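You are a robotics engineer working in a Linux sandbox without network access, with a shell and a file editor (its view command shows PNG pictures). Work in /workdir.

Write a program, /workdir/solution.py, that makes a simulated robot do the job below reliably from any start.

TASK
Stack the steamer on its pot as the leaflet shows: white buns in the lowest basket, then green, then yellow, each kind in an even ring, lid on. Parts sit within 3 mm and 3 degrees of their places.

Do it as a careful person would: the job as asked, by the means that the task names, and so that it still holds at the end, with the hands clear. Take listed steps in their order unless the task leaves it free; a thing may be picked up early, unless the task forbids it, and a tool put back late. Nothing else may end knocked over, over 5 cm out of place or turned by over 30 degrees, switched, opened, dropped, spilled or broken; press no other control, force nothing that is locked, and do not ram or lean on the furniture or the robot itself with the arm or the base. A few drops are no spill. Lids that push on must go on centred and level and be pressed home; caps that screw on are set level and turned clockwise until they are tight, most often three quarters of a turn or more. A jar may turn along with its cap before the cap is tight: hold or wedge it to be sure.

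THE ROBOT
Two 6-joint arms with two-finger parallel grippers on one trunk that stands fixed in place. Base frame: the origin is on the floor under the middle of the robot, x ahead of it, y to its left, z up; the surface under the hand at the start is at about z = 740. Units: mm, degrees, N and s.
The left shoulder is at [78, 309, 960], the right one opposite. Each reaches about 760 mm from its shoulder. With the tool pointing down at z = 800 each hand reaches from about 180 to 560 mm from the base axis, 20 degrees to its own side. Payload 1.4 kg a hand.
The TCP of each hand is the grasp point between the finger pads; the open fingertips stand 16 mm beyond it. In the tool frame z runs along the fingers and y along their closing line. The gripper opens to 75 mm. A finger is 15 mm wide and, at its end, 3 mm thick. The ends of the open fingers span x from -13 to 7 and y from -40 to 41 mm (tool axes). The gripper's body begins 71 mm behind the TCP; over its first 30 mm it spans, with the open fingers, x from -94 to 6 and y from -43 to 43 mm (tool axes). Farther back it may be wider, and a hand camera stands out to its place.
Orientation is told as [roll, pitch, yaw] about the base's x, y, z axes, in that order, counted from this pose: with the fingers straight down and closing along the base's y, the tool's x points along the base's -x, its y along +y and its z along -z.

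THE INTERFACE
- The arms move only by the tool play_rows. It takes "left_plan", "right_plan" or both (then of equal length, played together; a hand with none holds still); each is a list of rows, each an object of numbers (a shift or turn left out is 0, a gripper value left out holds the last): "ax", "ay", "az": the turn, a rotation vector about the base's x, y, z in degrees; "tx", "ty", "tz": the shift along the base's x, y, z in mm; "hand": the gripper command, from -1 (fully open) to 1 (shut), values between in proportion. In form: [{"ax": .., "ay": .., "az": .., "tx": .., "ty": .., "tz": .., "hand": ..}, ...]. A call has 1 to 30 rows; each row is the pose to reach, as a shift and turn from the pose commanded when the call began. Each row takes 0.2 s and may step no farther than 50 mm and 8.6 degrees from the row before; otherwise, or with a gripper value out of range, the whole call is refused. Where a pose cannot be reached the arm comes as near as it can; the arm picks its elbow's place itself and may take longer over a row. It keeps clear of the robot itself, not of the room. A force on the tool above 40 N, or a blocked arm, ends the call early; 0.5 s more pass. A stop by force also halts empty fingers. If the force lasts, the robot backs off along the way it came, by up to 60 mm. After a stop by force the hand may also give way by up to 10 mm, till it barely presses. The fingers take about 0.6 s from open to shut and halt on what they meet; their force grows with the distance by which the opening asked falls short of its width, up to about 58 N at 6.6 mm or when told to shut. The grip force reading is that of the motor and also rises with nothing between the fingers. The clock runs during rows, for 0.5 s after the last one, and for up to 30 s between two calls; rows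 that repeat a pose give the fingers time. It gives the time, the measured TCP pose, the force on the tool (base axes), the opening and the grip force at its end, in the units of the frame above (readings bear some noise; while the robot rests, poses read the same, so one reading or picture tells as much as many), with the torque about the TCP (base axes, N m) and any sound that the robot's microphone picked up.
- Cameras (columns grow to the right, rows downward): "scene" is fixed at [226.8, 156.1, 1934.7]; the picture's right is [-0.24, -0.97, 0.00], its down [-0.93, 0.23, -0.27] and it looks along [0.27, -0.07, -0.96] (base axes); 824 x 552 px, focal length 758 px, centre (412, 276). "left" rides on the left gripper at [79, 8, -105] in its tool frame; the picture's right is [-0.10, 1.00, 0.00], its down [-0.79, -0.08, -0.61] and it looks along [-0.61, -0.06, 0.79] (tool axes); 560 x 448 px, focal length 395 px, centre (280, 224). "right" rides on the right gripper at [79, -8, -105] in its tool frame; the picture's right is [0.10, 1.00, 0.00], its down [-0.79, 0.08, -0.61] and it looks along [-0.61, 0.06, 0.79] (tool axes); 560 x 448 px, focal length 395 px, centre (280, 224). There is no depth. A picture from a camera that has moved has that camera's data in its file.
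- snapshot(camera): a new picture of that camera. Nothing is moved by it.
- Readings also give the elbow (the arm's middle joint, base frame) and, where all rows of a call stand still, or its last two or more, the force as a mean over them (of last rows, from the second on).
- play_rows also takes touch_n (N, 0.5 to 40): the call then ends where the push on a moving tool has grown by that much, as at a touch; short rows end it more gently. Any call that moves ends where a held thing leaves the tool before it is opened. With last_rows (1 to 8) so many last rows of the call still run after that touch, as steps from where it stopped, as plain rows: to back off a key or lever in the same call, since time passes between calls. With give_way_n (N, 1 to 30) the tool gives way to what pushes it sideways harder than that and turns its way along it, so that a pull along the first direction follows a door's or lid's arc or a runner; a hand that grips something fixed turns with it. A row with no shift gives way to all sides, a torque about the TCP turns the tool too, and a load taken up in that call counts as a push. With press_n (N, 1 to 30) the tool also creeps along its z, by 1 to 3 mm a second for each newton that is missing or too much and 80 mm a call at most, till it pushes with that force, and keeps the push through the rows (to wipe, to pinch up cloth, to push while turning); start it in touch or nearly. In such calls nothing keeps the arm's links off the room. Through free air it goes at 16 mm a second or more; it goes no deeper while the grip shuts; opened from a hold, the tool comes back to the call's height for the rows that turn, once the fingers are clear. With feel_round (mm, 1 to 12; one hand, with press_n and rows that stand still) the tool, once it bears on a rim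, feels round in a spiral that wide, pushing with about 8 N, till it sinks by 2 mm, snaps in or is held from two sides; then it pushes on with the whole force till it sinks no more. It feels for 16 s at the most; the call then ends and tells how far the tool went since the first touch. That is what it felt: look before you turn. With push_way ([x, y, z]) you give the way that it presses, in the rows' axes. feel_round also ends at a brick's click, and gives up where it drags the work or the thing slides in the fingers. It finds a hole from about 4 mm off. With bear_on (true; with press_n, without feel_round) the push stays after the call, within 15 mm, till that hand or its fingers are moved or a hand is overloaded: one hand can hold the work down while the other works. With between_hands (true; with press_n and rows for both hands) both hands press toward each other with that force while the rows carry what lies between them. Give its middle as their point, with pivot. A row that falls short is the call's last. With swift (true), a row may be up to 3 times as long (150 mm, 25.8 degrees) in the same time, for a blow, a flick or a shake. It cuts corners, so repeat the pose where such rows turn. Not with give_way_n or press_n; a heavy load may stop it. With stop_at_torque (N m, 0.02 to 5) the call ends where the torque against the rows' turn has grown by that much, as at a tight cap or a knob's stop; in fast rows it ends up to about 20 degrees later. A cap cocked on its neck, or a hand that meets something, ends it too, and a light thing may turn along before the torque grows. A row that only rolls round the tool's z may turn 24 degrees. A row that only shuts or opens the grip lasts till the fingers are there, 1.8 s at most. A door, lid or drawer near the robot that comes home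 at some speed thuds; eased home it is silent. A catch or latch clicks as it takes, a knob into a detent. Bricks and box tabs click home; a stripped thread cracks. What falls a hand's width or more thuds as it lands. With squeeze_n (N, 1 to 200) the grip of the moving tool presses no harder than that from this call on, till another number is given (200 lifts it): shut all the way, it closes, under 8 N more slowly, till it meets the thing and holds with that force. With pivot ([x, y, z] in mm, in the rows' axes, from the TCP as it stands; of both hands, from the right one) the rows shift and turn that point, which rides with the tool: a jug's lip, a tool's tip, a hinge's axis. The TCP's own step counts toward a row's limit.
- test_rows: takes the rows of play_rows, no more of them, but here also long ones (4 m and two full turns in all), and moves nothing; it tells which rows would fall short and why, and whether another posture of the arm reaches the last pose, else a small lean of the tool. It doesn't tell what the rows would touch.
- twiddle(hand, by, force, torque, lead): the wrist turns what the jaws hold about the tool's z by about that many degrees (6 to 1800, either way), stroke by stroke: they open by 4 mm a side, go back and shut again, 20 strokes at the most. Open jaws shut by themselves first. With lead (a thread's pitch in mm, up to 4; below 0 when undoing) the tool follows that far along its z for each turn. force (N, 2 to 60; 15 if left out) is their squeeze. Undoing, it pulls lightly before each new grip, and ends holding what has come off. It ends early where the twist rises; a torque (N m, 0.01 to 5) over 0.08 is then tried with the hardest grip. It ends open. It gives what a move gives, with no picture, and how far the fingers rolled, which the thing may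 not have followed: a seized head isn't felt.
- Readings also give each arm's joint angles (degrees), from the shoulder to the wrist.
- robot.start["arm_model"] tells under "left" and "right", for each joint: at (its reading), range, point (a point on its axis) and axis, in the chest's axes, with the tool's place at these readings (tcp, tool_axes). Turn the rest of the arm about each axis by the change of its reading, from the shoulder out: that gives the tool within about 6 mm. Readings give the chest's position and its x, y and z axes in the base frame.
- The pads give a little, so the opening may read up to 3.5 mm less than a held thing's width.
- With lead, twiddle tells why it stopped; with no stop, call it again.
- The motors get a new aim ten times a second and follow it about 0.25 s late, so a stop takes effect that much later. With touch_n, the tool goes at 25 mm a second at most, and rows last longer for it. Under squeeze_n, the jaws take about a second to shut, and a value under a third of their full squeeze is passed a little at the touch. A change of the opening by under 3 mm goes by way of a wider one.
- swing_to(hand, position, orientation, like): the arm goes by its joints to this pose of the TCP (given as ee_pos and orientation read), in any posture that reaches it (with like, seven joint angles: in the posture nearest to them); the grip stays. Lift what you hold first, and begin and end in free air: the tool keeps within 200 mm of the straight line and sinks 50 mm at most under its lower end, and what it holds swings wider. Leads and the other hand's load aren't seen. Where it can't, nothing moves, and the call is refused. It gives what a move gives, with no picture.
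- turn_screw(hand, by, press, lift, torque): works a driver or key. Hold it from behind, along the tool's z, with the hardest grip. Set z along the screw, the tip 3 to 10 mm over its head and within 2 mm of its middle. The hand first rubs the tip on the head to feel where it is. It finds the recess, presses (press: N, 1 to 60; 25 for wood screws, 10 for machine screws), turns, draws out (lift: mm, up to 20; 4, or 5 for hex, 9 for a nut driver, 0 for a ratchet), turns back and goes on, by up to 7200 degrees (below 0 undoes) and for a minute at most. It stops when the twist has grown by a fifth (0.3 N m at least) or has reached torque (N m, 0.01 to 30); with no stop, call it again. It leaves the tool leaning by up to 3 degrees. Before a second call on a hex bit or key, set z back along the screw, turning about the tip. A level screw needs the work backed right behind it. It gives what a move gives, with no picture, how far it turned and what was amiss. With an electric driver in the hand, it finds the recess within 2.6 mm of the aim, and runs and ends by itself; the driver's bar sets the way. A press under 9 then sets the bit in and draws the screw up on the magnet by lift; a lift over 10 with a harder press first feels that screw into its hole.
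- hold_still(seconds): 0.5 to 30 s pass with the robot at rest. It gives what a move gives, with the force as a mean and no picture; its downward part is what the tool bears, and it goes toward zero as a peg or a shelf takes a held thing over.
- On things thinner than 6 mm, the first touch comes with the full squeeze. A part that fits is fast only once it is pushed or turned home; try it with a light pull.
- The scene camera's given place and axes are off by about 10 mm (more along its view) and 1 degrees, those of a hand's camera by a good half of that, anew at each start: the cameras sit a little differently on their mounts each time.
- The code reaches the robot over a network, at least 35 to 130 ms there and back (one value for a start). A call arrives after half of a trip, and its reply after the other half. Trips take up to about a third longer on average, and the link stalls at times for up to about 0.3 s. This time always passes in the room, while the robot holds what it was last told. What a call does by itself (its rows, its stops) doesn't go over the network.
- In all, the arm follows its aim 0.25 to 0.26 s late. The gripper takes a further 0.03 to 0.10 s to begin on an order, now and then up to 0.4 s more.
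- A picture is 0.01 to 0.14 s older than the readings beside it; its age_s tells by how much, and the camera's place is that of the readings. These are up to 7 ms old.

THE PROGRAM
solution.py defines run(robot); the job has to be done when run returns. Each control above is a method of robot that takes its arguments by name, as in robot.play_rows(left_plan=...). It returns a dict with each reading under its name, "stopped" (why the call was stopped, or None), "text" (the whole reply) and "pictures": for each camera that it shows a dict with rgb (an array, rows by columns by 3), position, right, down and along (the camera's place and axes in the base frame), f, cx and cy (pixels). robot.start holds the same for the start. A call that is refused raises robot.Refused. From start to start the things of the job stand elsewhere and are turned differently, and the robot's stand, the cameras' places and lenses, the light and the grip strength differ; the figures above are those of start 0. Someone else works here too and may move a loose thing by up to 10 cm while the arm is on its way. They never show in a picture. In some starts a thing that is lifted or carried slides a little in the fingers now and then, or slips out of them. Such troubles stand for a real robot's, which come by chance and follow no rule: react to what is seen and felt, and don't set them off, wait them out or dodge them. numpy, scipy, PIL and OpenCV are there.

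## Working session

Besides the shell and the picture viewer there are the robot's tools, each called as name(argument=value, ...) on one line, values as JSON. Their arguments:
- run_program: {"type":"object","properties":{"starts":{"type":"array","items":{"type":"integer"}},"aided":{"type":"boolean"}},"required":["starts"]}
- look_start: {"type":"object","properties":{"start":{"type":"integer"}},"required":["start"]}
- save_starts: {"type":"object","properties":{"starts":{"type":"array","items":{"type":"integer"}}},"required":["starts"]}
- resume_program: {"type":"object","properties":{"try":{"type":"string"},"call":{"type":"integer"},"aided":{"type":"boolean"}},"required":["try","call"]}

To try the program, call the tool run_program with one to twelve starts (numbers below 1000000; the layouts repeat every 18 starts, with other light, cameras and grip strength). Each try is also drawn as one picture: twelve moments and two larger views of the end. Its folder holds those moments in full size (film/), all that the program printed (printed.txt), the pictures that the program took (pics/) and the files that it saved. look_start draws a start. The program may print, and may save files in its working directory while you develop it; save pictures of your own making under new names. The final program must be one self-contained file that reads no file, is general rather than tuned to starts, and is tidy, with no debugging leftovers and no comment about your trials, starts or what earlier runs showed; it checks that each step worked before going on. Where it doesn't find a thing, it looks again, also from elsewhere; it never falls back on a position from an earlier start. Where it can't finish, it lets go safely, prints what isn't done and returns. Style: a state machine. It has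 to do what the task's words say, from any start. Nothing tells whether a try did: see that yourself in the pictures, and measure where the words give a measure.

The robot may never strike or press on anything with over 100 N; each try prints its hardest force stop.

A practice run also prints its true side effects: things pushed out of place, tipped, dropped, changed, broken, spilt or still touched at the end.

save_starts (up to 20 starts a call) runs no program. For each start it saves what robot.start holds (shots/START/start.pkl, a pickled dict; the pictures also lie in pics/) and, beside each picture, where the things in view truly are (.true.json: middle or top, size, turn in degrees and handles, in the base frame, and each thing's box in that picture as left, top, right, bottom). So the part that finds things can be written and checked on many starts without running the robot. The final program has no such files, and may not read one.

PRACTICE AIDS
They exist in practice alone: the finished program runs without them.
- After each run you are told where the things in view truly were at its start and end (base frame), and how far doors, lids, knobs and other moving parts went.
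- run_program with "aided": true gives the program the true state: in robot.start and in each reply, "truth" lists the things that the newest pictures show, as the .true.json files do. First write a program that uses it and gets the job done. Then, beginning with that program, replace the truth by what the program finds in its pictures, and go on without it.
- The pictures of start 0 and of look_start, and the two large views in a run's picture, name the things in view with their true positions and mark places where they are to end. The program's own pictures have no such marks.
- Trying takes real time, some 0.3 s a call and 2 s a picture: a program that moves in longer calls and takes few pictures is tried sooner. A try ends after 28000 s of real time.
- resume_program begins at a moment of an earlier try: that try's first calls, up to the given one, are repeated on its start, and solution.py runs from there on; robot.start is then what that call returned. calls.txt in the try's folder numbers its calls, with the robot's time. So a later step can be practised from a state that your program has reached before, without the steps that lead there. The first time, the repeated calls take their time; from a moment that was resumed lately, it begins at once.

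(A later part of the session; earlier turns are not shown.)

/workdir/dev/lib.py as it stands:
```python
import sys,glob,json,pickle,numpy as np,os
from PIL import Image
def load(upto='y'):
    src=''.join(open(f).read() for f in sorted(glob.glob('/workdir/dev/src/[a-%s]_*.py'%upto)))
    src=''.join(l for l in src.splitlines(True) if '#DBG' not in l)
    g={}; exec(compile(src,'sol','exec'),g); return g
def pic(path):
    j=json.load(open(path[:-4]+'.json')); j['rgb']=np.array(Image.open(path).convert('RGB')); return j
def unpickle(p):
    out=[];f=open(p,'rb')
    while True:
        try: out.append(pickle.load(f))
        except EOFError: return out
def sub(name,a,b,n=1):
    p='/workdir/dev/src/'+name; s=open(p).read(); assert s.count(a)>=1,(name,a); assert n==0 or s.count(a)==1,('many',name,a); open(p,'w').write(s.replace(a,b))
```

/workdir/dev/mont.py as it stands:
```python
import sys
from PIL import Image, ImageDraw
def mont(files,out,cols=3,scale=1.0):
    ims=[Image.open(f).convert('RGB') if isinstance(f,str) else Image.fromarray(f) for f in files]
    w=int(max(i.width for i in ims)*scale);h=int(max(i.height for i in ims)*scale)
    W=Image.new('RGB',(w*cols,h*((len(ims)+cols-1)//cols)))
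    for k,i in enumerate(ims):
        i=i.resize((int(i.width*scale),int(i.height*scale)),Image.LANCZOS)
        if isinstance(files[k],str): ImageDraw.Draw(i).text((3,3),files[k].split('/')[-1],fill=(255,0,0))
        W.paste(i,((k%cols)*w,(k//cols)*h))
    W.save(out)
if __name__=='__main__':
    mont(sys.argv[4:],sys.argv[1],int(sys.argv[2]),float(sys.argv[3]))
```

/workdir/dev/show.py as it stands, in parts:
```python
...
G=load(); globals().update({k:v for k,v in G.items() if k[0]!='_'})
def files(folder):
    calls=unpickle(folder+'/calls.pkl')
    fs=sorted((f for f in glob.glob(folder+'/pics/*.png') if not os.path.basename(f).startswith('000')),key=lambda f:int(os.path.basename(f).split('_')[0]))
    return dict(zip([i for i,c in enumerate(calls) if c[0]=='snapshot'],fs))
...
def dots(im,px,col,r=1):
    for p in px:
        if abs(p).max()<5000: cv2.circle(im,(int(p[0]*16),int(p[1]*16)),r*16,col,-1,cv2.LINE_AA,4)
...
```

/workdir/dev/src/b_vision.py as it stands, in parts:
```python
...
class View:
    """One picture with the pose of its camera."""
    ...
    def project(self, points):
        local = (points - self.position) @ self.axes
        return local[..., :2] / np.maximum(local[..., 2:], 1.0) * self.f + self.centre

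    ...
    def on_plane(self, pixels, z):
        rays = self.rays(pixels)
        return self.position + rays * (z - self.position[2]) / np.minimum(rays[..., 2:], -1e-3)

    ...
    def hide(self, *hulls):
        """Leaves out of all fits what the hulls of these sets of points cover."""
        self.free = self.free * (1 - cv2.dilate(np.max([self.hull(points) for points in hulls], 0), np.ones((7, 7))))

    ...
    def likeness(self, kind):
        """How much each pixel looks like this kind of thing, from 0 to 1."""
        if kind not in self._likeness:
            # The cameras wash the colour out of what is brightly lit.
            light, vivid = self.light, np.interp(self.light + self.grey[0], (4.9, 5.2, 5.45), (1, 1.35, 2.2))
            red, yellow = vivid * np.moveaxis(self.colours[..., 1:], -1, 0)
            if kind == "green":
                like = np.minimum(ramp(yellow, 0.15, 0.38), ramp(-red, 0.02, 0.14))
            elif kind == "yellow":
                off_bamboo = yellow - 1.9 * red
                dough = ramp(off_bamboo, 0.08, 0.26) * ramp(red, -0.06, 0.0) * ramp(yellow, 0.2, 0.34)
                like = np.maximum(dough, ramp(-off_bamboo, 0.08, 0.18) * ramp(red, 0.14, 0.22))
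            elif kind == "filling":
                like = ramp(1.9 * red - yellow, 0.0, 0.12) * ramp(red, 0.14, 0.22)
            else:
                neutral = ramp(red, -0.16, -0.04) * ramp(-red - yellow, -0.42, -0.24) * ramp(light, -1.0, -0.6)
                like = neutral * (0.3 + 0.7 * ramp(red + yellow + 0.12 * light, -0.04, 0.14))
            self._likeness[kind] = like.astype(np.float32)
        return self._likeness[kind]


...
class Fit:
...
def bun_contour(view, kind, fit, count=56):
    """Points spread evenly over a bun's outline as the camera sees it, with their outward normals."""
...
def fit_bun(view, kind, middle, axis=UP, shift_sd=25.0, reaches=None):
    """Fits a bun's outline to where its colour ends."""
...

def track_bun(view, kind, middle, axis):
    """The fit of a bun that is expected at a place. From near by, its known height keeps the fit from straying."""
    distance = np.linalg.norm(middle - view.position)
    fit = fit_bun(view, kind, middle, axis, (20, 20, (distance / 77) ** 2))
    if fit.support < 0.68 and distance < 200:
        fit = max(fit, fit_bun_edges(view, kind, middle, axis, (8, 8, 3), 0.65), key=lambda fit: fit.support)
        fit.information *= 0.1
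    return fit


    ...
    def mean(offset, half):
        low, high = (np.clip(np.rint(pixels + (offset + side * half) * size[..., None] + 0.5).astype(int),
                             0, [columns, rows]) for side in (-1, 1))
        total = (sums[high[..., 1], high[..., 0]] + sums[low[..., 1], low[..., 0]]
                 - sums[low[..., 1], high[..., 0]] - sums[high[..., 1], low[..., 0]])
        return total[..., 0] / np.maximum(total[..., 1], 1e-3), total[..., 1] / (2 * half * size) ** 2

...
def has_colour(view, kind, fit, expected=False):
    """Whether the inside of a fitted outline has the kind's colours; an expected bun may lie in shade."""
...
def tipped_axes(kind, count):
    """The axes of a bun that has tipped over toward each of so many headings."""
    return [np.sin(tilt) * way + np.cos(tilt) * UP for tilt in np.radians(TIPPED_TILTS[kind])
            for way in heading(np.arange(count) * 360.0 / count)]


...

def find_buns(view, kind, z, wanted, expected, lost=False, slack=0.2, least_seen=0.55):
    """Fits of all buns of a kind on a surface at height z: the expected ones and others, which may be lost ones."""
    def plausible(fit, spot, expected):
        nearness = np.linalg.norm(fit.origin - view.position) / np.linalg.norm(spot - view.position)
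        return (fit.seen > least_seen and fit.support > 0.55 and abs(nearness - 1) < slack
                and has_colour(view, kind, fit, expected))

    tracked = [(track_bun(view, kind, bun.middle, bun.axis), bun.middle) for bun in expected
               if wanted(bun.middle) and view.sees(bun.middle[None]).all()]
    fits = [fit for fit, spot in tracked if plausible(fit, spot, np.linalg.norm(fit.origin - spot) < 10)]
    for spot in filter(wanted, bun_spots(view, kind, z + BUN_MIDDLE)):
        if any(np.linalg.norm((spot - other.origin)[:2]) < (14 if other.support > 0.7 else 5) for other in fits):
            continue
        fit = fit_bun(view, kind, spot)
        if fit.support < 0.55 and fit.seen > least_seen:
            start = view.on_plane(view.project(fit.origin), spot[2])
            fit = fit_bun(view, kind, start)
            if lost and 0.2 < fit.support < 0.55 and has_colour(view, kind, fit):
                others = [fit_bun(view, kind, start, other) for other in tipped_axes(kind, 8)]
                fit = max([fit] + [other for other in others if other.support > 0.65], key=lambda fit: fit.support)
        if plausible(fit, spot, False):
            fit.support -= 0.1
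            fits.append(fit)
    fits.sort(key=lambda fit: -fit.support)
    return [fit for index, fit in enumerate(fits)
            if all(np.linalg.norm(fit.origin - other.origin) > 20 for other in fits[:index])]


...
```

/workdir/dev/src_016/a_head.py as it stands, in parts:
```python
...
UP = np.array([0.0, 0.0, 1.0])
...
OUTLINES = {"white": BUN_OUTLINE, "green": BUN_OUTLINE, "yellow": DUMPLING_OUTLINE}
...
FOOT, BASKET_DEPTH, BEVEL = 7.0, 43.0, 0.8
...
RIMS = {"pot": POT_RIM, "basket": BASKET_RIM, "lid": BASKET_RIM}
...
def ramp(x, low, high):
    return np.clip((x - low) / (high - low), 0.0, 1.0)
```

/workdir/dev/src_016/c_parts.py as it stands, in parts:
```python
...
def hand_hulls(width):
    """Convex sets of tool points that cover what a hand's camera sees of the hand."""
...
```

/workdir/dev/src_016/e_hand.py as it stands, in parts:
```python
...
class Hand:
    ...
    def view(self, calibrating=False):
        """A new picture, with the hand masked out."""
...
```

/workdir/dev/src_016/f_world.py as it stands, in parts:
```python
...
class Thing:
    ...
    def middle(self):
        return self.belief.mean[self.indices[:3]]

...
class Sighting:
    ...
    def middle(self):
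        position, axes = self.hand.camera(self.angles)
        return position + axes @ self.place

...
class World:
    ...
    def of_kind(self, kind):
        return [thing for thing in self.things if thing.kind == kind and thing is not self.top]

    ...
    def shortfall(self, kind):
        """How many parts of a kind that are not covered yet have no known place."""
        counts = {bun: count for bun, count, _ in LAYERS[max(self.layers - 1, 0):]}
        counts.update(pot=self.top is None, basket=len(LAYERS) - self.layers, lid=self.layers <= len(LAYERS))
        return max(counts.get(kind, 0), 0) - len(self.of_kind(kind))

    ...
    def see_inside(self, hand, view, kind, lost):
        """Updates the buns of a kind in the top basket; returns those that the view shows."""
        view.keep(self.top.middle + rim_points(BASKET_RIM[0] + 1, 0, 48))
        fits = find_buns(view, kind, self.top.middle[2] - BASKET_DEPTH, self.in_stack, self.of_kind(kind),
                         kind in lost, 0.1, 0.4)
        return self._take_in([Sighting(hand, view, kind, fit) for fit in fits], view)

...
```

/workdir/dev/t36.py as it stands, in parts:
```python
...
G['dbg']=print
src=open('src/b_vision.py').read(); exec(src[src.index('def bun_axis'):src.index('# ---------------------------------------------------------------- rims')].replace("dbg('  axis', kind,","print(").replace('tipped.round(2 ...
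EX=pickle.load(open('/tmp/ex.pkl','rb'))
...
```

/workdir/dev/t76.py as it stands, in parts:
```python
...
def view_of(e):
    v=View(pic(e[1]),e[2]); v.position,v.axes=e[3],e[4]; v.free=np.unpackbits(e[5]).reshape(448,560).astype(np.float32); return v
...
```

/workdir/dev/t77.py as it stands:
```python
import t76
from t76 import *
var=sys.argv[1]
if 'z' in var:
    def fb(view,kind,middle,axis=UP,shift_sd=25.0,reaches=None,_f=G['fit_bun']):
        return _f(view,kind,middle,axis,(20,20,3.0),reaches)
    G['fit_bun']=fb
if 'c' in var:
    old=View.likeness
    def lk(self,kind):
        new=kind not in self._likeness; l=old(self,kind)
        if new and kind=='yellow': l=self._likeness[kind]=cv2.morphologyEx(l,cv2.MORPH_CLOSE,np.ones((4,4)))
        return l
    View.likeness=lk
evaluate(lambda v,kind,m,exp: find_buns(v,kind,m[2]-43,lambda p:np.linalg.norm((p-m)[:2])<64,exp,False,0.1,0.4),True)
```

```bash
cd /workdir/dev; cat > t78.py <<'E'
from t76 import *
want=sys.argv[1:]; ims=[]; ims2=[]
for e in E:
    folder,_,_,_,_,_,m,kind,bel,tb,call=e
    if '%s:%d'%(folder[-2:],call) not in want: continue
    v=view_of(e); im=v.rgb.astype(np.uint8).copy(); like=np.dstack([(v.likeness(kind)*255).astype(np.uint8)]*3); S=[]
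    for b in tb:
        f=fit_bun(v,kind,b,UP,(20,20,3)); S.append((f.support,b,f))
    s,b,f=min(S,key=lambda x:x[0]); print(folder[-2:],call,[round(x[0],2) for x in S],(f.origin-b).round(1),round(f.seen,2),has_colour(v,kind,f,True))
    c=v.project(b).astype(int)
    dots(like,v.project(bun_contour(v,kind,f,24)[0]),(255,0,0))
    for I,L in ((im,ims),(like,ims2)):
        I=np.pad(I,((60,60),(60,60),(0,0))); L.append(cv2.resize(I[c[1]+5:c[1]+115,c[0]+5:c[0]+115],None,fx=1.5,fy=1.5))
mont(ims+ims2,'/tmp/m.png',len(ims),1.0)
E
python3 t78.py 39:254 46:189 50:329 50:354 52:274 61:204 38:844 62:555 69:784
```

```text
38 844 [np.float64(0.77), np.float64(0.5), np.float64(0.8)] [ 0.6  0.5 -0.1] 1.0 True
39 254 [np.float64(0.91), np.float64(0.89), np.float64(0.75), np.float64(0.89), np.float64(0.43)] [ 0.5 -0.3  0.2] 1.0 True
46 189 [np.float64(0.91), np.float64(0.53), np.float64(0.88), np.float64(0.95), np.float64(0.64)] [-0.3  0.4  0.3] 1.0 True
50 329 [np.float64(0.71), np.float64(0.85), np.float64(0.57), np.float64(0.96), np.float64(0.89)] [-0.8  0.1  0.8] 1.0 True
50 354 [np.float64(0.61), np.float64(0.88), np.float64(0.52), np.float64(0.95), np.float64(0.9)] [-1.   0.3  0.4] 1.0 True
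52 274 [np.float64(0.73), np.float64(0.95), np.float64(0.53), np.float64(0.84)] [0.9 0.3 0. ] 0.88 True
61 204 [np.float64(0.93), np.float64(0.89), np.float64(0.93), np.float64(0.66), np.float64(0.54)] [ 0.6 -0.7  0.6] 1.0 True
62 555 [np.float64(0.46), np.float64(0.64), np.float64(0.68)] [ 1.2  0.7 -0.5] 1.0 True
69 784 [np.float64(0.52), np.float64(0.71)] [0.5 0.7 0.7] 1.0 True
```

View /tmp/m.png

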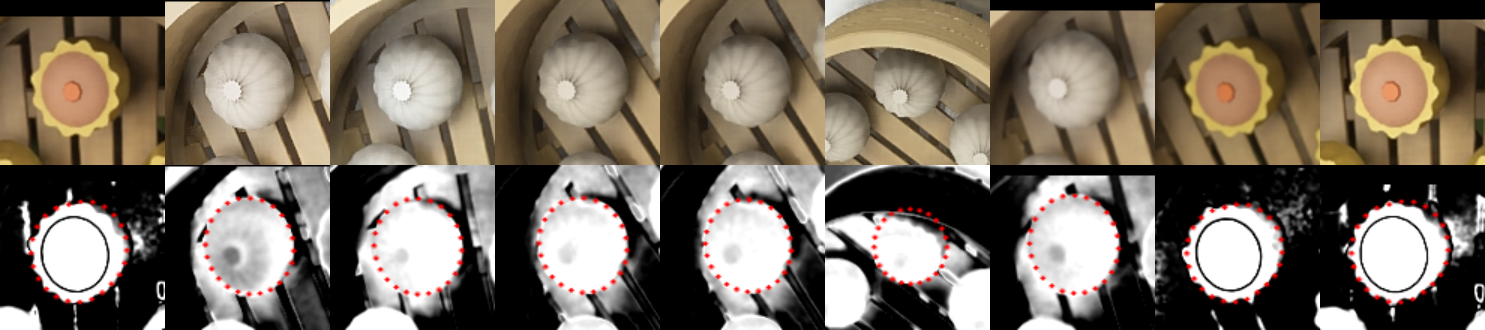

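```bash
cd /workdir/dev; grep -n "find_buns\|track_bun" *.py src/*.py | grep -v "^t[0-9]" | cut -c1-170; python3 - <<'E'
from lib import *
sub('b_vision.py','''def track_bun(view, kind, middle, axis):
    """The fit of a bun that is expected at a place. From near by, its known height keeps the fit from straying."""
    distance = np.linalg.norm(middle - view.position)
    fit = fit_bun(view, kind, middle, axis, (20, 20, (distance / 77) ** 2))
''','''def track_bun(view, kind, middle, axis, height_sd=np.inf):
    """The fit of a bun that is expected at a place. From near by, its known height keeps the fit from straying."""
    distance = np.linalg.norm(middle - view.position)
    fit = fit_bun(view, kind, middle, axis, (20, 20, min((distance / 77) ** 2, height_sd)))
''')
sub('b_vision.py','''def find_buns(view, kind, z, wanted, expected, lost=False, slack=0.2, least_seen=0.55):
    """Fits of all buns of a kind on a surface at height z: the expected ones and others, which may be lost ones."""
    def plausible(fit, spot, expected):
        nearness = np.linalg.norm(fit.origin - view.position) / np.linalg.norm(spot - view.position)
        return (fit.seen > least_seen and fit.support > 0.55 and abs(nearness - 1) < slack
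                and has_colour(view, kind, fit, expected))

    tracked = [(track_bun(view, kind, bun.middle, bun.axis), bun.middle) for bun in expected
''','''def find_buns(view, kind, z, wanted, expected, lost, inside=False):
    """Fits of all buns of a kind on a surface at height z: the expected ones and others, which may be lost ones.

    Inside a basket, whose rim tells their height, less of their outline has to show.
    """
    height_sd, least_seen, least_support = (3.0, 0.4, 0.42) if inside else (25.0, 0.55, 0.55)

    def plausible(fit, spot, expected):
        nearness = np.linalg.norm(fit.origin - view.position) / np.linalg.norm(spot - view.position)
        return (fit.seen > least_seen and fit.support > least_support and abs(nearness - 1) < 0.2
                and has_colour(view, kind, fit, expected))

    def fitted(start, axis=UP):
        return fit_bun(view, kind, start, axis, (25, 25, height_sd))

    tracked = [(track_bun(view, kind, bun.middle, bun.axis, height_sd), bun.middle) for bun in expected
''')
sub('b_vision.py','''        fit = fit_bun(view, kind, spot)
        if fit.support < 0.55 and fit.seen > least_seen:
            start = view.on_plane(view.project(fit.origin), spot[2])
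            fit = fit_bun(view, kind, start)
            if lost and 0.2 < fit.support < 0.55 and has_colour(view, kind, fit):
                others = [fit_bun(view, kind, start, other) for other in tipped_axes(kind, 8)]
''','''        fit = fitted(spot)
        if fit.support < 0.55 and fit.seen > least_seen:
            start = view.on_plane(view.project(fit.origin), spot[2])
            fit = fitted(start)
            if lost and 0.2 < fit.support < 0.55 and has_colour(view, kind, fit):
                others = [fitted(start, other) for other in tipped_axes(kind, 8)]
''')
sub('f_world.py','''        fits = find_buns(view, kind, self.top.middle[2] - BASKET_DEPTH, self.in_stack, self.of_kind(kind),
                         kind in lost, 0.1, 0.4)''','''        fits = find_buns(view, kind, self.top.middle[2] - BASKET_DEPTH, self.in_stack, self.of_kind(kind),
                         self.shortfall(kind) > 0 or kind in lost, inside=True)''')
E
sed -i 's/exp,False,0.1,0.4)/exp,True,True)/' t76.py t77.py
python3 t77.py v > /tmp/a.txt & python3 t77.py c > /tmp/b.txt; wait; cat /tmp/a.txt; echo; cat /tmp/b.txt
```

```text
dry.py:124:    def find_buns(view,kind,z,wanted,expected,lost=False,slack=0.2,least_seen=0.55):
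dry.py:155:    G.update(track_bun=track,has_colour=lambda *a:True,find_buns=find_buns,rim_spots=rim_spots,weave_yaw=lambda v,f:0. if f.t.kind=='lid' else None,find_held_b
src/b_vision.py:220:def track_bun(view, kind, middle, axis):
src/b_vision.py:300:def find_buns(view, kind, z, wanted, expected, lost=False, slack=0.2, least_seen=0.55):
src/b_vision.py:307:    tracked = [(track_bun(view, kind, bun.middle, bun.axis), bun.middle) for bun in expected
src/f_world.py:284:        seen += self._take_in([Sighting(hand, view, kind, fit) for kind in OUTLINES for fit in find_buns(
src/f_world.py:292:        fits = find_buns(view, kind, self.top.middle[2] - BASKET_DEPTH, self.in_stack, self.of_kind(kind),
src/h_job.py:120:        fit = track_bun(view, bun.kind, bun.middle, bun.axis)
green blind 327 miss 0 false 0 mean [0.03 0.  ] sd [0.45 0.48] >1.7: 1 sup [0.53 0.6  0.72] dz [-2.1  0.5  1.2] |
green track 327 miss 0 false 0 mean [ 0.04 -0.  ] sd [0.43 0.46] >1.7: 0 sup [0.61 0.71 0.82] dz [-2.1  0.4  1.4] |
white blind 365 miss 1 false 0 mean [-0.   -0.07] sd [0.48 0.56] >1.7: 3 sup [0.49 0.57 0.75] dz [-0.6  0.6  1.9] 50:354 |
white track 365 miss 0 false 0 mean [ 0.   -0.06] sd [0.48 0.51] >1.7: 1 sup [0.55 0.66 0.86] dz [-0.7  0.7  2.1] |
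yellow blind 150 miss 0 false 5 mean [-0.11 -0.09] sd [0.57 0.51] >1.7: 0 sup [0.4  0.52 0.63] dz [-1.1  0.5  1.9] | 40:743 40:743 70:1297 70:1331
yellow track 150 miss 0 false 5 mean [-0.1  -0.09] sd [0.56 0.51] >1.7: 0 sup [0.54 0.62 0.73] dz [-1.   0.5  2.3] | 40:743 40:743 70:1297 70:1331

green blind 327 miss 0 false 0 mean [0.03 0.  ] sd [0.45 0.48] >1.7: 1 sup [0.53 0.6  0.72] dz [-2.1  0.5  1.2] |
green track 327 miss 0 false 0 mean [ 0.04 -0.  ] sd [0.43 0.46] >1.7: 0 sup [0.61 0.71 0.82] dz [-2.1  0.4  1.4] |
white blind 365 miss 1 false 0 mean [-0.   -0.07] sd [0.48 0.56] >1.7: 3 sup [0.49 0.57 0.75] dz [-0.6  0.6  1.9] 50:354 |
white track 365 miss 0 false 0 mean [ 0.   -0.06] sd [0.48 0.51] >1.7: 1 sup [0.55 0.66 0.86] dz [-0.7  0.7  2.1] |
yellow blind 150 miss 0 false 6 mean [-0.24  0.03] sd [0.7  0.94] >1.7: 17 sup [0.4  0.47 0.58] dz [-1.1  0.4  1.6] | 40:743 40:743 41:915 70:1297
yellow track 150 miss 0 false 6 mean [-0.24  0.04] sd [0.68 0.93] >1.7: 17 sup [0.46 0.57 0.7 ] dz [-1.1  0.5  2. ] | 40:743 40:743 41:915 70:1297
```

```bash
cd /workdir/dev; cat > t79.py <<'E'
"""survey finder against truth: old|new"""
from show import *
NM={'white':'pork bun','green':'spinach bun','yellow':'open dumpling'}
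if sys.argv[1]=='old':
    ni=np.interp
    class NP:
        def __getattr__(s,n): return getattr(np,n)
        def interp(s,x,a,b): return np.ones_like(x) if np.ndim(x)==2 else ni(x,a,b)
    G['np']=NP()
tot={}
for folder in sorted(glob.glob('/workdir/runs/01[56]_start*')):
    F=files(folder); VV=unpickle(folder+'/views.pkl')[:12]; T={}
    for V in VV[:10]:
        for t in V['truth'] or []: T[t['name'],tuple(np.round(np.array(t['centre'])/8))]=t
    final=VV[10]['things']; line=[]
    for V in VV[:10]:
        v=View(pic(F[V['call']]),V['grey']); v.position,v.axes=V['position'],V['axes']; v.hide(*[V['pose'][0]+h@V['pose'][1].T for h in hand_hulls(V['width'])])
        want=lambda p: 130<p[0]<800 and np.linalg.norm(p-v.position)<650 and all(np.linalg.norm((t[1]-p)[:2])>70 for t in final if t[0] in RIMS)
        for k in OUTLINES:
            P=np.array([t['centre'] for t in T.values() if t['name']==NM[k]]+[t[1] for t in final if t[0]==k])
            for f in find_buns(v,k,742,want,[],False):
                hit=np.linalg.norm((P-f.origin)[:,:2],axis=1).min()<45
                tot[k,hit]=tot.get((k,hit),0)+1
                if not hit: line.append((V['call'],k,f.origin.round().tolist()))
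    if line: print(folder[-2:],line)
print(tot)
E
python3 t79.py old > /tmp/a.txt & python3 t79.py new > /tmp/b.txt; wait; cut -c1-200 /tmp/a.txt; echo; cut -c1-200 /tmp/b.txt
```

```text
{('yellow', np.True_): 314, ('white', np.True_): 385, ('green', np.True_): 397}

46 [(8, 'white', [771.0, 316.0, 752.0])]
67 [(8, 'white', [697.0, 252.0, 751.0])]
{('yellow', np.True_): 318, ('white', np.True_): 385, ('green', np.True_): 397, ('white', np.False_): 2}
```

```bash
cd /workdir/dev; cat src/e_hand.py
```

```text
# ---------------------------------------------------------------- the hands

class Trouble(Exception):
    """A step did not go as planned."""


def finger_points(width):
    """Points on the outside of both fingers, in the tool's frame."""
    z = np.array([16, 11, 5, -2, -9, -15, -21, -27, -33, -39, -46, -58.0])
    near = np.interp(-z, [-16, 11, 46, 58], [2.6, 7.5, 21.5, 24])
    far = np.interp(-z, [-16, 29, 35, 45], [-8, -45, -55, -81])
    rows = [np.c_[6 + share * (far - 6), width / 2 + near + share * (1.2 - 0.45 * near), z]
            for share in (0, 0.33, 0.66, 1)]
    half = np.vstack(rows + [np.c_[far, np.full(len(z), width / 2), z][:8]])
    return np.vstack([half, half * [1, -1, 1]])


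def rim_points(radius, height, count=24):
    return radius * heading(np.arange(count) * 360.0 / count) + height * UP


def silhouette(kind):
    """Points whose hull is a part, about its middle."""
    if kind in OUTLINES:
        return np.vstack([rim_points(radius, height - BUN_MIDDLE, 12) for radius, height in OUTLINES[kind][::2]])
    points = np.vstack([rim_points(BASKET_RIM[1], height) for height in (0, FOOT - MIDDLES[kind])]
                       + [rim_points(BASKET_RIM[0], -MIDDLES[kind])])
    return np.vstack([points, rim_points(24, LID_HEIGHT - LID_EDGE, 8)]) if kind == "lid" else points


class Hold:
    """A part in a hand: its middle and the axes that are to be level when it is set down, in the tool's frame.

    A tipped bun may not come quite upright with these; tip is its own axis among them.
    """

    def __init__(self, kind, middle, axes, tip, doubted):
        self.kind, self.middle, self.axes, self.tip, self.doubted = kind, middle, axes, tip, doubted
        self.cov, self.held_up = np.diag([1.1, 0.5, 1.1]) ** 2, False

    def points(self):
        return self.middle + silhouette(self.kind) @ (self.axes @ tilt_to(self.tip)).T

    def measure(self, view):
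        """Updates the hold from a view posed in the tool's frame; returns whether the part showed."""
        return self._measure_bun(view) if self.kind in OUTLINES else self._measure_round(view)

    def _measure_bun(self, view):
        fit = find_held_bun(view, self.kind, self.middle, self.axes @ self.tip)
        dbg('  hold', self.kind, self.middle.round(1), 'fit', fit.origin.round(1), round(fit.support, 2), round(fit.seen, 2))  #DBG
        if fit.support < 0.55 or fit.seen < 0.25:
            return False
        sight, change = fit.origin - view.position, fit.origin - self.middle
        noise = (np.linalg.inv(fit.information[:3, :3] + 1e-3 * np.eye(3)) + np.outer(sight, sight) * 0.025 ** 2
                 + 0.3 * np.eye(3))
        if change @ np.linalg.solve(self.cov + noise, change) > 9:
            self.cov = self.cov + np.diag([25.0, 0.5, 25.0])
        gain = self.cov @ np.linalg.inv(self.cov + noise)
        self.middle, self.cov = self.middle + gain @ change, self.cov - gain @ self.cov + 0.1 * np.eye(3)
        return True

    def _measure_round(self, view):
        fit = find_held(view, self.kind, self.middle, self.axes[:, 2])
        dbg('  hold', self.kind, self.middle.round(1), 'fit', fit.origin.round(1), 'tilt', np.degrees(fit.axis - self.axes[:, 2]).round(1), round(fit.support, 2), round(fit.seen, 2))  #DBG
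        if fit.support < 0.66:
            return False
        level = tilt_to(fit.axis)
        yaw, before = YAW_FINDERS[self.kind](view, fit), bearing(self.axes[:, 0] @ level)
        dbg('  hold yaw', None if yaw is None else round(wrap(yaw - before, 180), 1))  #DBG
        self.middle = fit.origin
        self.axes = level @ about(2, before + (0 if yaw is None else wrap(yaw - before, 180)))
        return True


class Hand:
    """One arm with its gripper and its camera."""

    def __init__(self, robot, name, belief):
        start = robot.start
        self.robot, self.name, self.hold = robot, name, None
        self.greys, self.solids, self.unreached = [], [], []
        self.kinematics = Kinematics(start["arm_model"][name], np.array(start["chest position"]))
        self._note(start)
        self.commanded = self.read
        self.model = ArmModel(self.kinematics, belief, self.angles)
        view = View(start["pictures"][name])
        self.given_mount = (view.position - self.read[0]) @ self.read[1], self.read[1].T @ view.axes
        self.mount, self.mount_support = self.given_mount, 0.0
        self.calibrate(start["pictures"][name])

    def _note(self, reply):
        orientation = Rotation.from_euler("xyz", reply[self.name + "_orientation"], degrees=True)
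        self.read = np.array(reply[self.name + "_ee_pos"]), orientation.as_matrix() @ TOOL_DOWN
        self.width = reply[self.name + "_gripper_width"]

    @property
    def angles(self):
        return self.kinematics.angles(*self.read)[0]

    @property
    def pose(self):
        return self.model.tool(self.angles)

    @property
    def parking(self):
        swing, *rest = PARKING
        return self.posture(np.sign(self.kinematics.base[1]) * swing, *rest)

    def posture(self, swing, radius, z, lean):
        position = self.kinematics.base * [1, 1, 0] + radius * heading(swing) + z * UP
        return self.kinematics.angles(position, tool_axes(swing, lean))[0]

    def make_room_for(self, other):
        """Notes the solids that stand for both arms' bases and for the other arm where it parks."""
        links = other.kinematics.chain(other.parking)[0]
        self.solids = [(hand.kinematics.base, -99, 75, 1030, 0) for hand in (self, other)]
        self.solids += [(links[index], -99, radius, 1400, 0) for index, radius in ((1, 65), (2, 70), (4, 95))]

    def calibrate(self, picture):
        """Learns the table's grey and, from the fingers, how the camera sits."""
        view = View(picture)
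        self.greys.append(view.grey)
        if self.mount_support < 0.9:
            view.position, view.axes = self.given_mount
            position, axes, support = fit_mount(view, self.width)
            if support > max(self.mount_support, 0.5):
                self.mount, self.mount_support = (position, axes), support

    def view(self, calibrating=False):
        """A new picture, with the hand masked out."""
        picture = self.robot.snapshot(camera=self.name)["pictures"][self.name]
        if calibrating:
            self.calibrate(picture)
        view = View(picture, np.median(self.greys, axis=0))
        axes = view.axes @ self.given_mount[1].T
        self.read = view.position - axes @ self.given_mount[0], axes
        self.model.arrive(self.angles)
        view.position, view.axes = self.mount
        view.hide(*hand_hulls(self.width))
        self.aim(view)
        return view

    def camera(self, angles, errors=None):
        position, axes = self.model.tool(angles, errors)
        return position + axes @ self.mount[0], axes @ self.mount[1]

    def aim(self, view):
        view.position, view.axes = self.camera(self.angles)

    def take_hold(self, thing, middle, upright):
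        """Notes how a thing lies in the fingers that have just shut on it, and what is to be upright of it."""
        position, axes = self.pose
        middle = (middle - position) @ axes
        own = axes.T @ tilt_to(upright) @ about(2, thing.yaw)
        middle[1] = {"basket": np.sign(middle[1]) * (BASKET_RIM[1] - 3.2),
                     "lid": (LID_EDGE - LID_BAR) * own[1, 2]}.get(thing.kind, 6 * own[1, 2])
        self.hold = Hold(thing.kind, middle, own, thing.axis @ axes @ own, thing.doubted or thing.tipped)

    def holds(self):
        return self.width > (20 if self.hold.kind in OUTLINES else 1.5)

    def see_hold(self, view):
        """Measures the held part in a view and masks it out; returns whether it showed."""
        view.position, view.axes = self.mount
        shown = self.hold.measure(view)
        view.hide(self.hold.points())
        self.aim(view)
        return shown

    def body(self, angles, widths, hold=None):
        """Balls that cover the hand at these openings, the forearm and a held part, with the robot's solids."""
        balls = [(x, y, -86, 16) for x in (-9, -44, -79) for y in (-34, 0, 34)]
        balls += [(*corner, 3) for corner in product((-94, 6), (-43, 43), (-71, -101))]
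        balls += [(-44, 0, -125, 40), (-44, 0, -166, 48)]
        for position, axes in (self.mount, self.given_mount):
            camera = position + axes @ [0, 2, -13]
            balls += [(*camera, 12.5)] + [(*camera + axes @ corner, 3) for corner in product((-8.5, 8.5), repeat=3)]
        balls += [(*camera + share * ([-44, 0, -140] - camera), 7) for share in (0.16, 0.27, 0.38, 0.49)]
        points = np.vstack([finger_points(width) for width in np.ravel(widths)] + ([hold.points()] if hold else []))
        balls = np.vstack([np.pad(points, ((0, 0), (0, 1))), balls])
        links, axes = self.model.links(angles)
        _, elbow, end, wrist, tcp = np.moveaxis(links, -2, 0)
        motor = 40 * np.cross(unit(wrist - end), heading(angles[..., 0] + 90))
        arm = np.stack([end, end + 0.3 * (elbow - end), end + 0.6 * (elbow - end), wrist + motor,
                        (wrist + end) / 2 + motor], -2)
        points = tcp[..., None, :] + balls[:, :3] @ np.swapaxes(axes, -1, -2)
        return np.concatenate([points, arm], -2), np.r_[balls[:, 3], 52, 45, 45, 46, 46], self.solids

    def play(self, positions, axes, **options):
        """Plays poses as the arm reads them; returns False where the call was cut short."""
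        for first in range(0, len(positions), 30):
            part = slice(first, first + 30)
            shifts = np.c_[positions[part] - self.commanded[0], rotvec_of(axes[part] @ self.commanded[1].T)]
            rows = [dict(zip(("tx", "ty", "tz", "ax", "ay", "az"), row)) for row in shifts.tolist()]
            reply = self.robot.play_rows(**{self.name + "_plan": rows}, **options)
            self._note(reply)
            self.commanded = positions[part][-1], axes[part][-1]
            if reply["stopped"] or "out of reach" in reply["text"]:
                dbg('CUT', self.name, reply["stopped"], [l for l in reply["text"].splitlines() if 'reach' in l], self.lag())  #DBG
                self.commanded = self.read
                return False
            if self.lag() > 25 or "leant on" in reply["text"]:
                dbg('CUT lag', self.lag(), "leant on" in reply["text"])  #DBG
                return False
        return True

    def lag(self):
        return np.linalg.norm(self.commanded[0] - self.read[0])

    def follow(self, path):
        """Moves along a list of joint readings, gently at both ends."""
        points, axes = self.kinematics.chain(path)
        turns = np.linalg.norm(rotvec_of(axes[1:] @ np.swapaxes(axes[:-1], 1, 2)), axis=1)
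        steps = np.max([np.linalg.norm(np.diff(points[:, -1], axis=0), axis=1) / 36, turns / 7.5,
                        abs(np.diff(path[:, 2])) / np.interp(path[1:, 2], (15, 60), (3, 7))], axis=0)
        length = np.r_[0, np.cumsum(steps + 1e-6)]
        speeds = np.ones(int(length[-1]) + 3)
        speeds[[0, 1, -2, -1]] *= 0.4, 0.8, 0.7, 0.3
        marks = np.r_[np.cumsum(speeds) / speeds.sum(), 1] * length[-1]
        points, axes = self.kinematics.chain(np.stack([np.interp(marks, length, joint) for joint in path.T], -1))
        if not self.play(points[:, -1], axes):
            return False
        # In free air the tool trails its command only by the joints' friction.
        lag, twist = self.commanded[0] - self.read[0], rotvec_of(self.commanded[1] @ self.read[1].T)
        self.commanded = self.read[0] + np.clip(lag, -8, 8), turn(np.clip(twist, -2, 2)) @ self.read[1]
        return True

    def back_off(self, path):
        """Goes some way back along a path on which the arm was stopped."""
        reached = np.argmin(abs(path - self.angles).sum(1))
        self.unreached.append(path[-1])
        self.follow(np.vstack([self.kinematics.angles(*self.commanded)[0], path[:reached + 1][::-1][:15]]))

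    def slide(self, position, axes, step=15.0, gain=1.0, rests=0, **options):
        """Moves the tool straight by what separates it from a true pose, as far as the arm reaches."""
        points, goal = self.kinematics.chain(self.model.solve(position, axes)[0])
        shift, twist = gain * (points[-1] - self.read[0]), gain * rotvec_of(goal @ self.read[1].T)

        def poses(shares):
            return self.commanded[0] + shares[:, None] * shift, turn(shares[:, None] * twist) @ self.commanded[1]

        shares = np.linspace(0, 1, 41)
        share = shares[self.kinematics.reaches(*poses(shares))].max(initial=0)
        if share < 1: dbg('  SHORT', share)  #DBG
        count = int(share * max(np.linalg.norm(shift) / step, np.linalg.norm(twist) / 4)) + 1
        shares = share * np.minimum(np.arange(1, count + rests + 1) / count, 1)
        played = share > 0 and self.play(*poses(shares), **options)
        dbg('  slide', np.round(shift, 1), np.round(twist, 1), 'err', np.round(self.pose[0] - position, 1), 'lag', np.round(self.commanded[0] - self.read[0], 1))  #DBG
        return played

    def settle(self, position, axes, across=0.6, up=1.0, tries=6, point=np.zeros(3), rests=0):
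        """Corrects the arm's friction till a point of the tool is in place; returns what is left."""
        for attempt in range(tries):
            free = self.slide(position, axes, gain=0.7 if attempt else 1.0, rests=rests)
            now = self.pose
            error = now[0] + now[1] @ point - position - axes @ point
            if (np.hypot(*error[:2]) < across and abs(error[2]) < up) or self.lag() > 12 or not free:
                break
        return error

    def grip(self, width, **options):
        row = {"hand": float(np.clip(1 - width / 37.5, -1, 1))}
        self._note(self.robot.play_rows(**{self.name + "_plan": [row]}, **options))
```

```bash
cd /workdir/dev; python3 - <<'E'
from lib import *
sub('b_vision.py','ramp(red + yellow + 0.12 * light, -0.04, 0.14))','ramp((red + yellow) / vivid + 0.12 * light, -0.04, 0.14))')
E
cat acc.py; cd ..; python3 dev/acc.py $(ls runs | grep 016_ | head -11) | cut -c1-220
```

```text
"""python3 dev/acc.py run... : true places against the pot's frame, with what the program believed"""
import sys; sys.path.insert(0,'/workdir/dev')
from lib import *
import re
np.set_printoptions(precision=1,suppress=True,linewidth=200)
NM={'pork bun':0,'spinach bun':1,'open dumpling':2}
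def rot(a): a=np.radians(a); return np.array([[np.cos(a),-np.sin(a)],[np.sin(a),np.cos(a)]])
for run in sys.argv[1:]:
    F='/workdir/runs/'+run; C=unpickle(F+'/calls.pkl'); pot=None; parts={}; buns={}
    for i,(n,k,o) in enumerate(C):
        T=o.get('truth') or []
        for t in T:
            if t['name']=='steamer pot': pot=t
        if pot is None: continue
        now={}
        for t in T:
            c=np.array(t['centre'])
            if np.hypot(*(c[:2]-pot['centre'][:2]))>60: continue
            if t['name'] in('bamboo basket','bamboo lid'):
                for lv,z in enumerate((835,882,929,975)):
                    if abs(c[2]-z)<2.1: parts[lv]=t
            elif t['name'] in NM and abs(c[2]-(833+47*NM[t['name']]))<3: now.setdefault(NM[t['name']],[]).append(c[:2])
        for lv,b in now.items():
            if len(b)==(5,5,4)[lv]: buns[lv]=np.array(b)
    p=np.array(pot['centre'][:2]); py=(pot['yaw']+90+90)%180-90
    s=run[-2:]+' '
    for lv,t in sorted(parts.items()): s+='%s%+d ' %((np.array(t['centre'][:2])-p).astype(int).tolist(),(t['yaw']+90-py+90)%180-90)
    for lv,b in sorted(buns.items()):
        n=len(b); r=(38.2,38.2,34.8)[lv]; out=[]
        for c,y in ((p,py),(np.array(parts[lv]['centre'][:2]),(parts[lv]['yaw']+180)%180-90)):
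            S=np.array([c+rot(y+360*k/n)@[r,0] for k in range(n)]); out.append(np.linalg.norm(b[:,None]-S,axis=-1).min(1).max())
        s+='| %s %.1f %.1f '%('wgy'[lv],*out)
    print(s)
    L=[l for l in open(F+'/debug.txt') if re.search('CHECK (basket|lid)',l)]
    print('   ',' ; '.join(re.sub(r' +',' ',l.split('from pot')[1].rsplit('[',1)[0]) for l in L))
54 [0, -1]-1 [0, 0]+0 [0, -1]+0 | w 1.5 1.1 | g 1.8 1.8 
     [ 0.3 -0.3] -0.6  ;  [-0.6 -0.5] -0.6  ;  [-0.7 0.1] -0.1  ;  [ 0.3 -1.5] -1.0 
55 [1, 0]+0 [1, 1]+0 [1, 1]+0 | w 2.7 2.8 | g 3.0 2.3 
     [-0.3 -1.1] -0.4  ;  [-0.6 -0.1] -0.1  ;  [-0.9 0.4] -0.2  ;  [-0.4 0.5] 0.2 
57 [-1, -1]+0 [0, 0]-1 [-1, 0]+0 | w 2.6 1.4 | g 1.2 1.4 
     [2. 0.3] -0.2  ;  [ 0.2 -0. ] -0.1  ;  [-0.4 -0.3] -0.6  ;  [-0.6 -0.3] 0.1  ;  [-1.4 0.2] -0.5 
59 [-1, 0]-1 [-1, 0]-1 [-2, 0]-1 | w 1.4 1.9 | g 3.1 2.0 
     [-0. -0.9] -0.3  ;  [ 0.6 -0.7] -0.1  ;  [1.7 1. ] 0.1  ;  [ 0.2 -1.4] 0.3  ;  [-0.9 -2.5] -0.4  ;  [ 0.4 -0.6] 0.1 
60 [1, 0]-1 [1, 1]+0 [1, 0]+0 | w 3.0 1.7 | g 2.1 0.8 
     [-0.1 -0.6] -0.5  ;  [ 0.8 -0.4] -0.1  ;  [1. 0.8] -0.1  ;  [-0.1 0.3] -0.1 
61 [1, -1]+0 [1, -1]+1 [2, -2]+0 | w 1.6 1.4 | g 2.7 1.5 
     [ 0.3 -0.2] -0.7  ;  [0.9 0.2] -0.3  ;  [0.1 0.8] -0.3  ;  [1.1 1. ] -0.3 
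62 [0, -1]-1 [0, -2]+0 [0, -2]+0 [0, 0]-1 | w 1.9 1.7 | g 1.8 3.5 | y 1.0 1.8 
     [-0.6 -0.4] -0.5  ;  [-0.2 -0.6] -0.4  ;  [-1. -1.1] -0.0  ;  [-0.3 -1.3] 0.3 
65 [0, -1]-1 [-1, 0]-1 [0, -1]-1 | w 2.3 1.9 | g 2.5 1.5 
     [-0.1 -0. ] -0.1  ;  [-0.7 -0.4] -0.7  ;  [0. 1.] -0.4  ;  [-1. 0.1] -0.3 
66 [0, -1]+0 [0, -2]-1 [-1, -2]+0 | w 2.5 1.6 | g 3.8 1.7 
     [1. 0.9] -0.0  ;  [ 0.2 -0.2] -0.3  ;  [-0.7 0.4] 0.2  ;  [-2.3 -1.6] -0.1  ;  [-0.2 -0.9] -0.5 
67 [0, -1]-2 [-1, -2]-2 [1, -2]-2 | w 3.2 1.4 | g 3.2 1.9 
     [-0.5 0.2] -0.4  ;  [-1.2 -0.5] -0.7  ;  [-0.8 0.3] -0.6  ;  [-0.4 0.5] -0.3 
69 [0, 0]-1 [0, 0]-1 [0, 0]-2 | w 1.0 1.1 | g 2.1 1.8 
     [-0.5 0.1] -0.1  ;  [-0.7 -1.4] -0.8  ;  [1.6 0.3] -0.5  ;  [ 1.4 -1.3] -0.4 
```

```bash
cd /workdir/dev; (python3 t64.py 016_start54 016_start55 016_start57 016_start59 016_start60 016_start61 > /tmp/a.txt &  python3 t64.py 016_start62 016_start65 016_start66 016_start67 016_start69 > /tmp/b.txt; wait); cat /tmp/a.txt /tmp/b.txt > /tmp/c.txt; python3 - <<'E'
import re,numpy as np
np.set_printoptions(precision=2,suppress=True,linewidth=200)
R={}
for l in open('/tmp/c.txt'):
    n=[float(x) for x in re.findall(r'-?\d+\.?\d*',l)]
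    s,call,lv,d,sl,di,n0,n1,tx,ty,ux,uy,rx,ry,yaw,ty_,sup,seen=n
    if sup>0.8: R.setdefault((int(s),int(lv)),[]).append((rx,ry,yaw,rx-tx,ry-ty,yaw-ty_,ux-tx,uy-ty,di))
for k,a in sorted(R.items()):
    a=np.array(a); print(k,len(a),'est',np.median(a[:,:3],0),'sd',a[:,:3].std(0),'err',np.median(a[:,3:6],0),'dir %.0f'%np.median(a[:,8]%360))
for lv in (1,2,3):
    a=np.array([np.median(v,0) for k,v in R.items() if k[1]==lv]); print(lv,len(a),a[:,3:8].mean(0),a[:,3:8].std(0))
E
```

```text
(54, 1) 5 est [0.  0.5 0.8] sd [0.06 0.45 0.29] err [ 0.  -0.5 -0.2] dir 197
(54, 2) 5 est [1.1 0.5 0.5] sd [0.41 0.33 0.27] err [ 0.1 -0.5 -0.5] dir 115
(54, 3) 5 est [-0.2 -1.1  0.4] sd [1.4  0.47 0.33] err [-1.2 -0.1  0.4] dir 226
(55, 1) 6 est [-1.65 -0.25  0.2 ] sd [0.09 0.14 0.21] err [-0.65 -0.25  0.2 ] dir 176
(55, 2) 3 est [-1.1 -0.9 -0.2] sd [0.16 0.05 0.05] err [-0.1  0.1 -0.2] dir 143
(55, 3) 2 est [-1.2  -1.6   0.25] sd [0.1  0.1  0.05] err [-0.2   0.4   0.25] dir 220
(57, 1) 3 est [0.4 1.1 0.5] sd [0.21 0.57 0.42] err [-0.6  0.1  0.5] dir 113
(57, 2) 3 est [1.  0.6 0.8] sd [0.05 0.09 0.05] err [-1.  -0.4 -0.2] dir 206
(57, 3) 3 est [1.1 0.1 0.2] sd [0.12 0.05 0.05] err [0.1 0.1 0.2] dir 198
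(59, 1) 1 est [0.4 0.  0.4] sd [0. 0. 0.] err [-0.6  0.   0.4] dir 197
(59, 2) 5 est [0.3 0.  0.4] sd [0.11 0.21 0.25] err [-0.7  0.   0.4] dir 208
(59, 3) 8 est [2.5 0.1 0.5] sd [0.17 0.25 0.07] err [ 0.5  -0.2  -0.05] dir 173
(60, 1) 5 est [0.1 0.3 0.4] sd [0.18 0.26 0.28] err [ 0.1 -0.7  0.4] dir 196
(60, 2) 5 est [-0.7  0.1 -0.3] sd [0.33 0.19 0.22] err [ 0.3  0.1 -0.3] dir 124
(60, 3) 3 est [-1.2 -0.3  0.3] sd [0.16 0.05 0.05] err [-0.2 -0.3  0.3] dir 227
(61, 1) 3 est [ 0.3 -0.4  0.6] sd [0.59 0.26 0.22] err [ 0.3 -0.5  0.6] dir 214
(61, 2) 7 est [-0.8 -1.   0.2] sd [0.08 0.12 0.23] err [ 0.2 -1.   0.2] dir 215
(61, 3) 2 est [-0.75  0.25  0.15] sd [0.15 0.05 0.05] err [-0.75 -0.75  0.15] dir 216
(62, 1) 4 est [0.45 0.   0.65] sd [0.05 0.13 0.11] err [-0.55  0.   -0.35] dir 212
(62, 2) 4 est [ 0.3  -0.05  0.35] sd [0.14 0.15 0.24] err [-0.7  -0.05 -0.65] dir 170
(62, 3) 5 est [ 1.  -0.2  0.2] sd [0.4  0.13 0.04] err [ 0.  -0.2  0.2] dir 208
(65, 1) 5 est [0.6 0.1 0.7] sd [0.08 0.15 0.27] err [-0.4  0.1  0.7] dir 206
(65, 2) 4 est [ 1.05 -0.4   0.55] sd [0.25 0.11 0.25] err [ 0.05 -0.4  -0.45] dir 171
(65, 3) 4 est [-0.15 -0.45  0.75] sd [0.05 0.08 0.05] err [-0.15 -0.45 -0.25] dir 216
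(66, 1) 1 est [-0.5  1.4  0.3] sd [0. 0. 0.] err [-0.5  0.4  0.3] dir 115
(66, 2) 5 est [0.  1.5 0.3] sd [0.05 0.14 0.05] err [-1.  -0.5  0.3] dir 207
(66, 3) 3 est [ 0.3  0.6 -0.2] sd [0.05 0.05 0.08] err [-0.7 -0.4 -0.2] dir 208
(67, 1) 4 est [-0.4   0.55  1.55] sd [0.17 0.21 0.88] err [-0.4  -0.45 -0.45] dir 179
(67, 2) 6 est [0.3  0.85 1.75] sd [0.24 0.27 0.2 ] err [-0.7  -1.15 -0.25] dir 210
(67, 3) 9 est [-0.8  1.1  1.6] sd [1.3  0.54 0.19] err [-0.8 -0.9 -0.4] dir 216
(69, 1) 6 est [ 0.7  -0.35  0.2 ] sd [0.12 0.24 0.23] err [-0.3  -0.35  0.2 ] dir 164
(69, 2) 10 est [0.8  0.55 0.8 ] sd [0.14 0.13 0.22] err [-0.2  -0.45 -0.2 ] dir 206
(69, 3) 5 est [-0.5 -1.   0.8] sd [0.15 0.16 0.1 ] err [-0.5  0.  -0.2] dir 226
1 11 [-0.33 -0.2   0.21 -0.47 -0.07] [0.31 0.32 0.37 0.3  0.42]
2 11 [-0.34 -0.39 -0.17 -0.6  -0.32] [0.47 0.4  0.32 0.4  0.45]
3 11 [-0.35 -0.25  0.04 -0.55 -0.41] [0.46 0.35 0.25 0.24 0.39]
```

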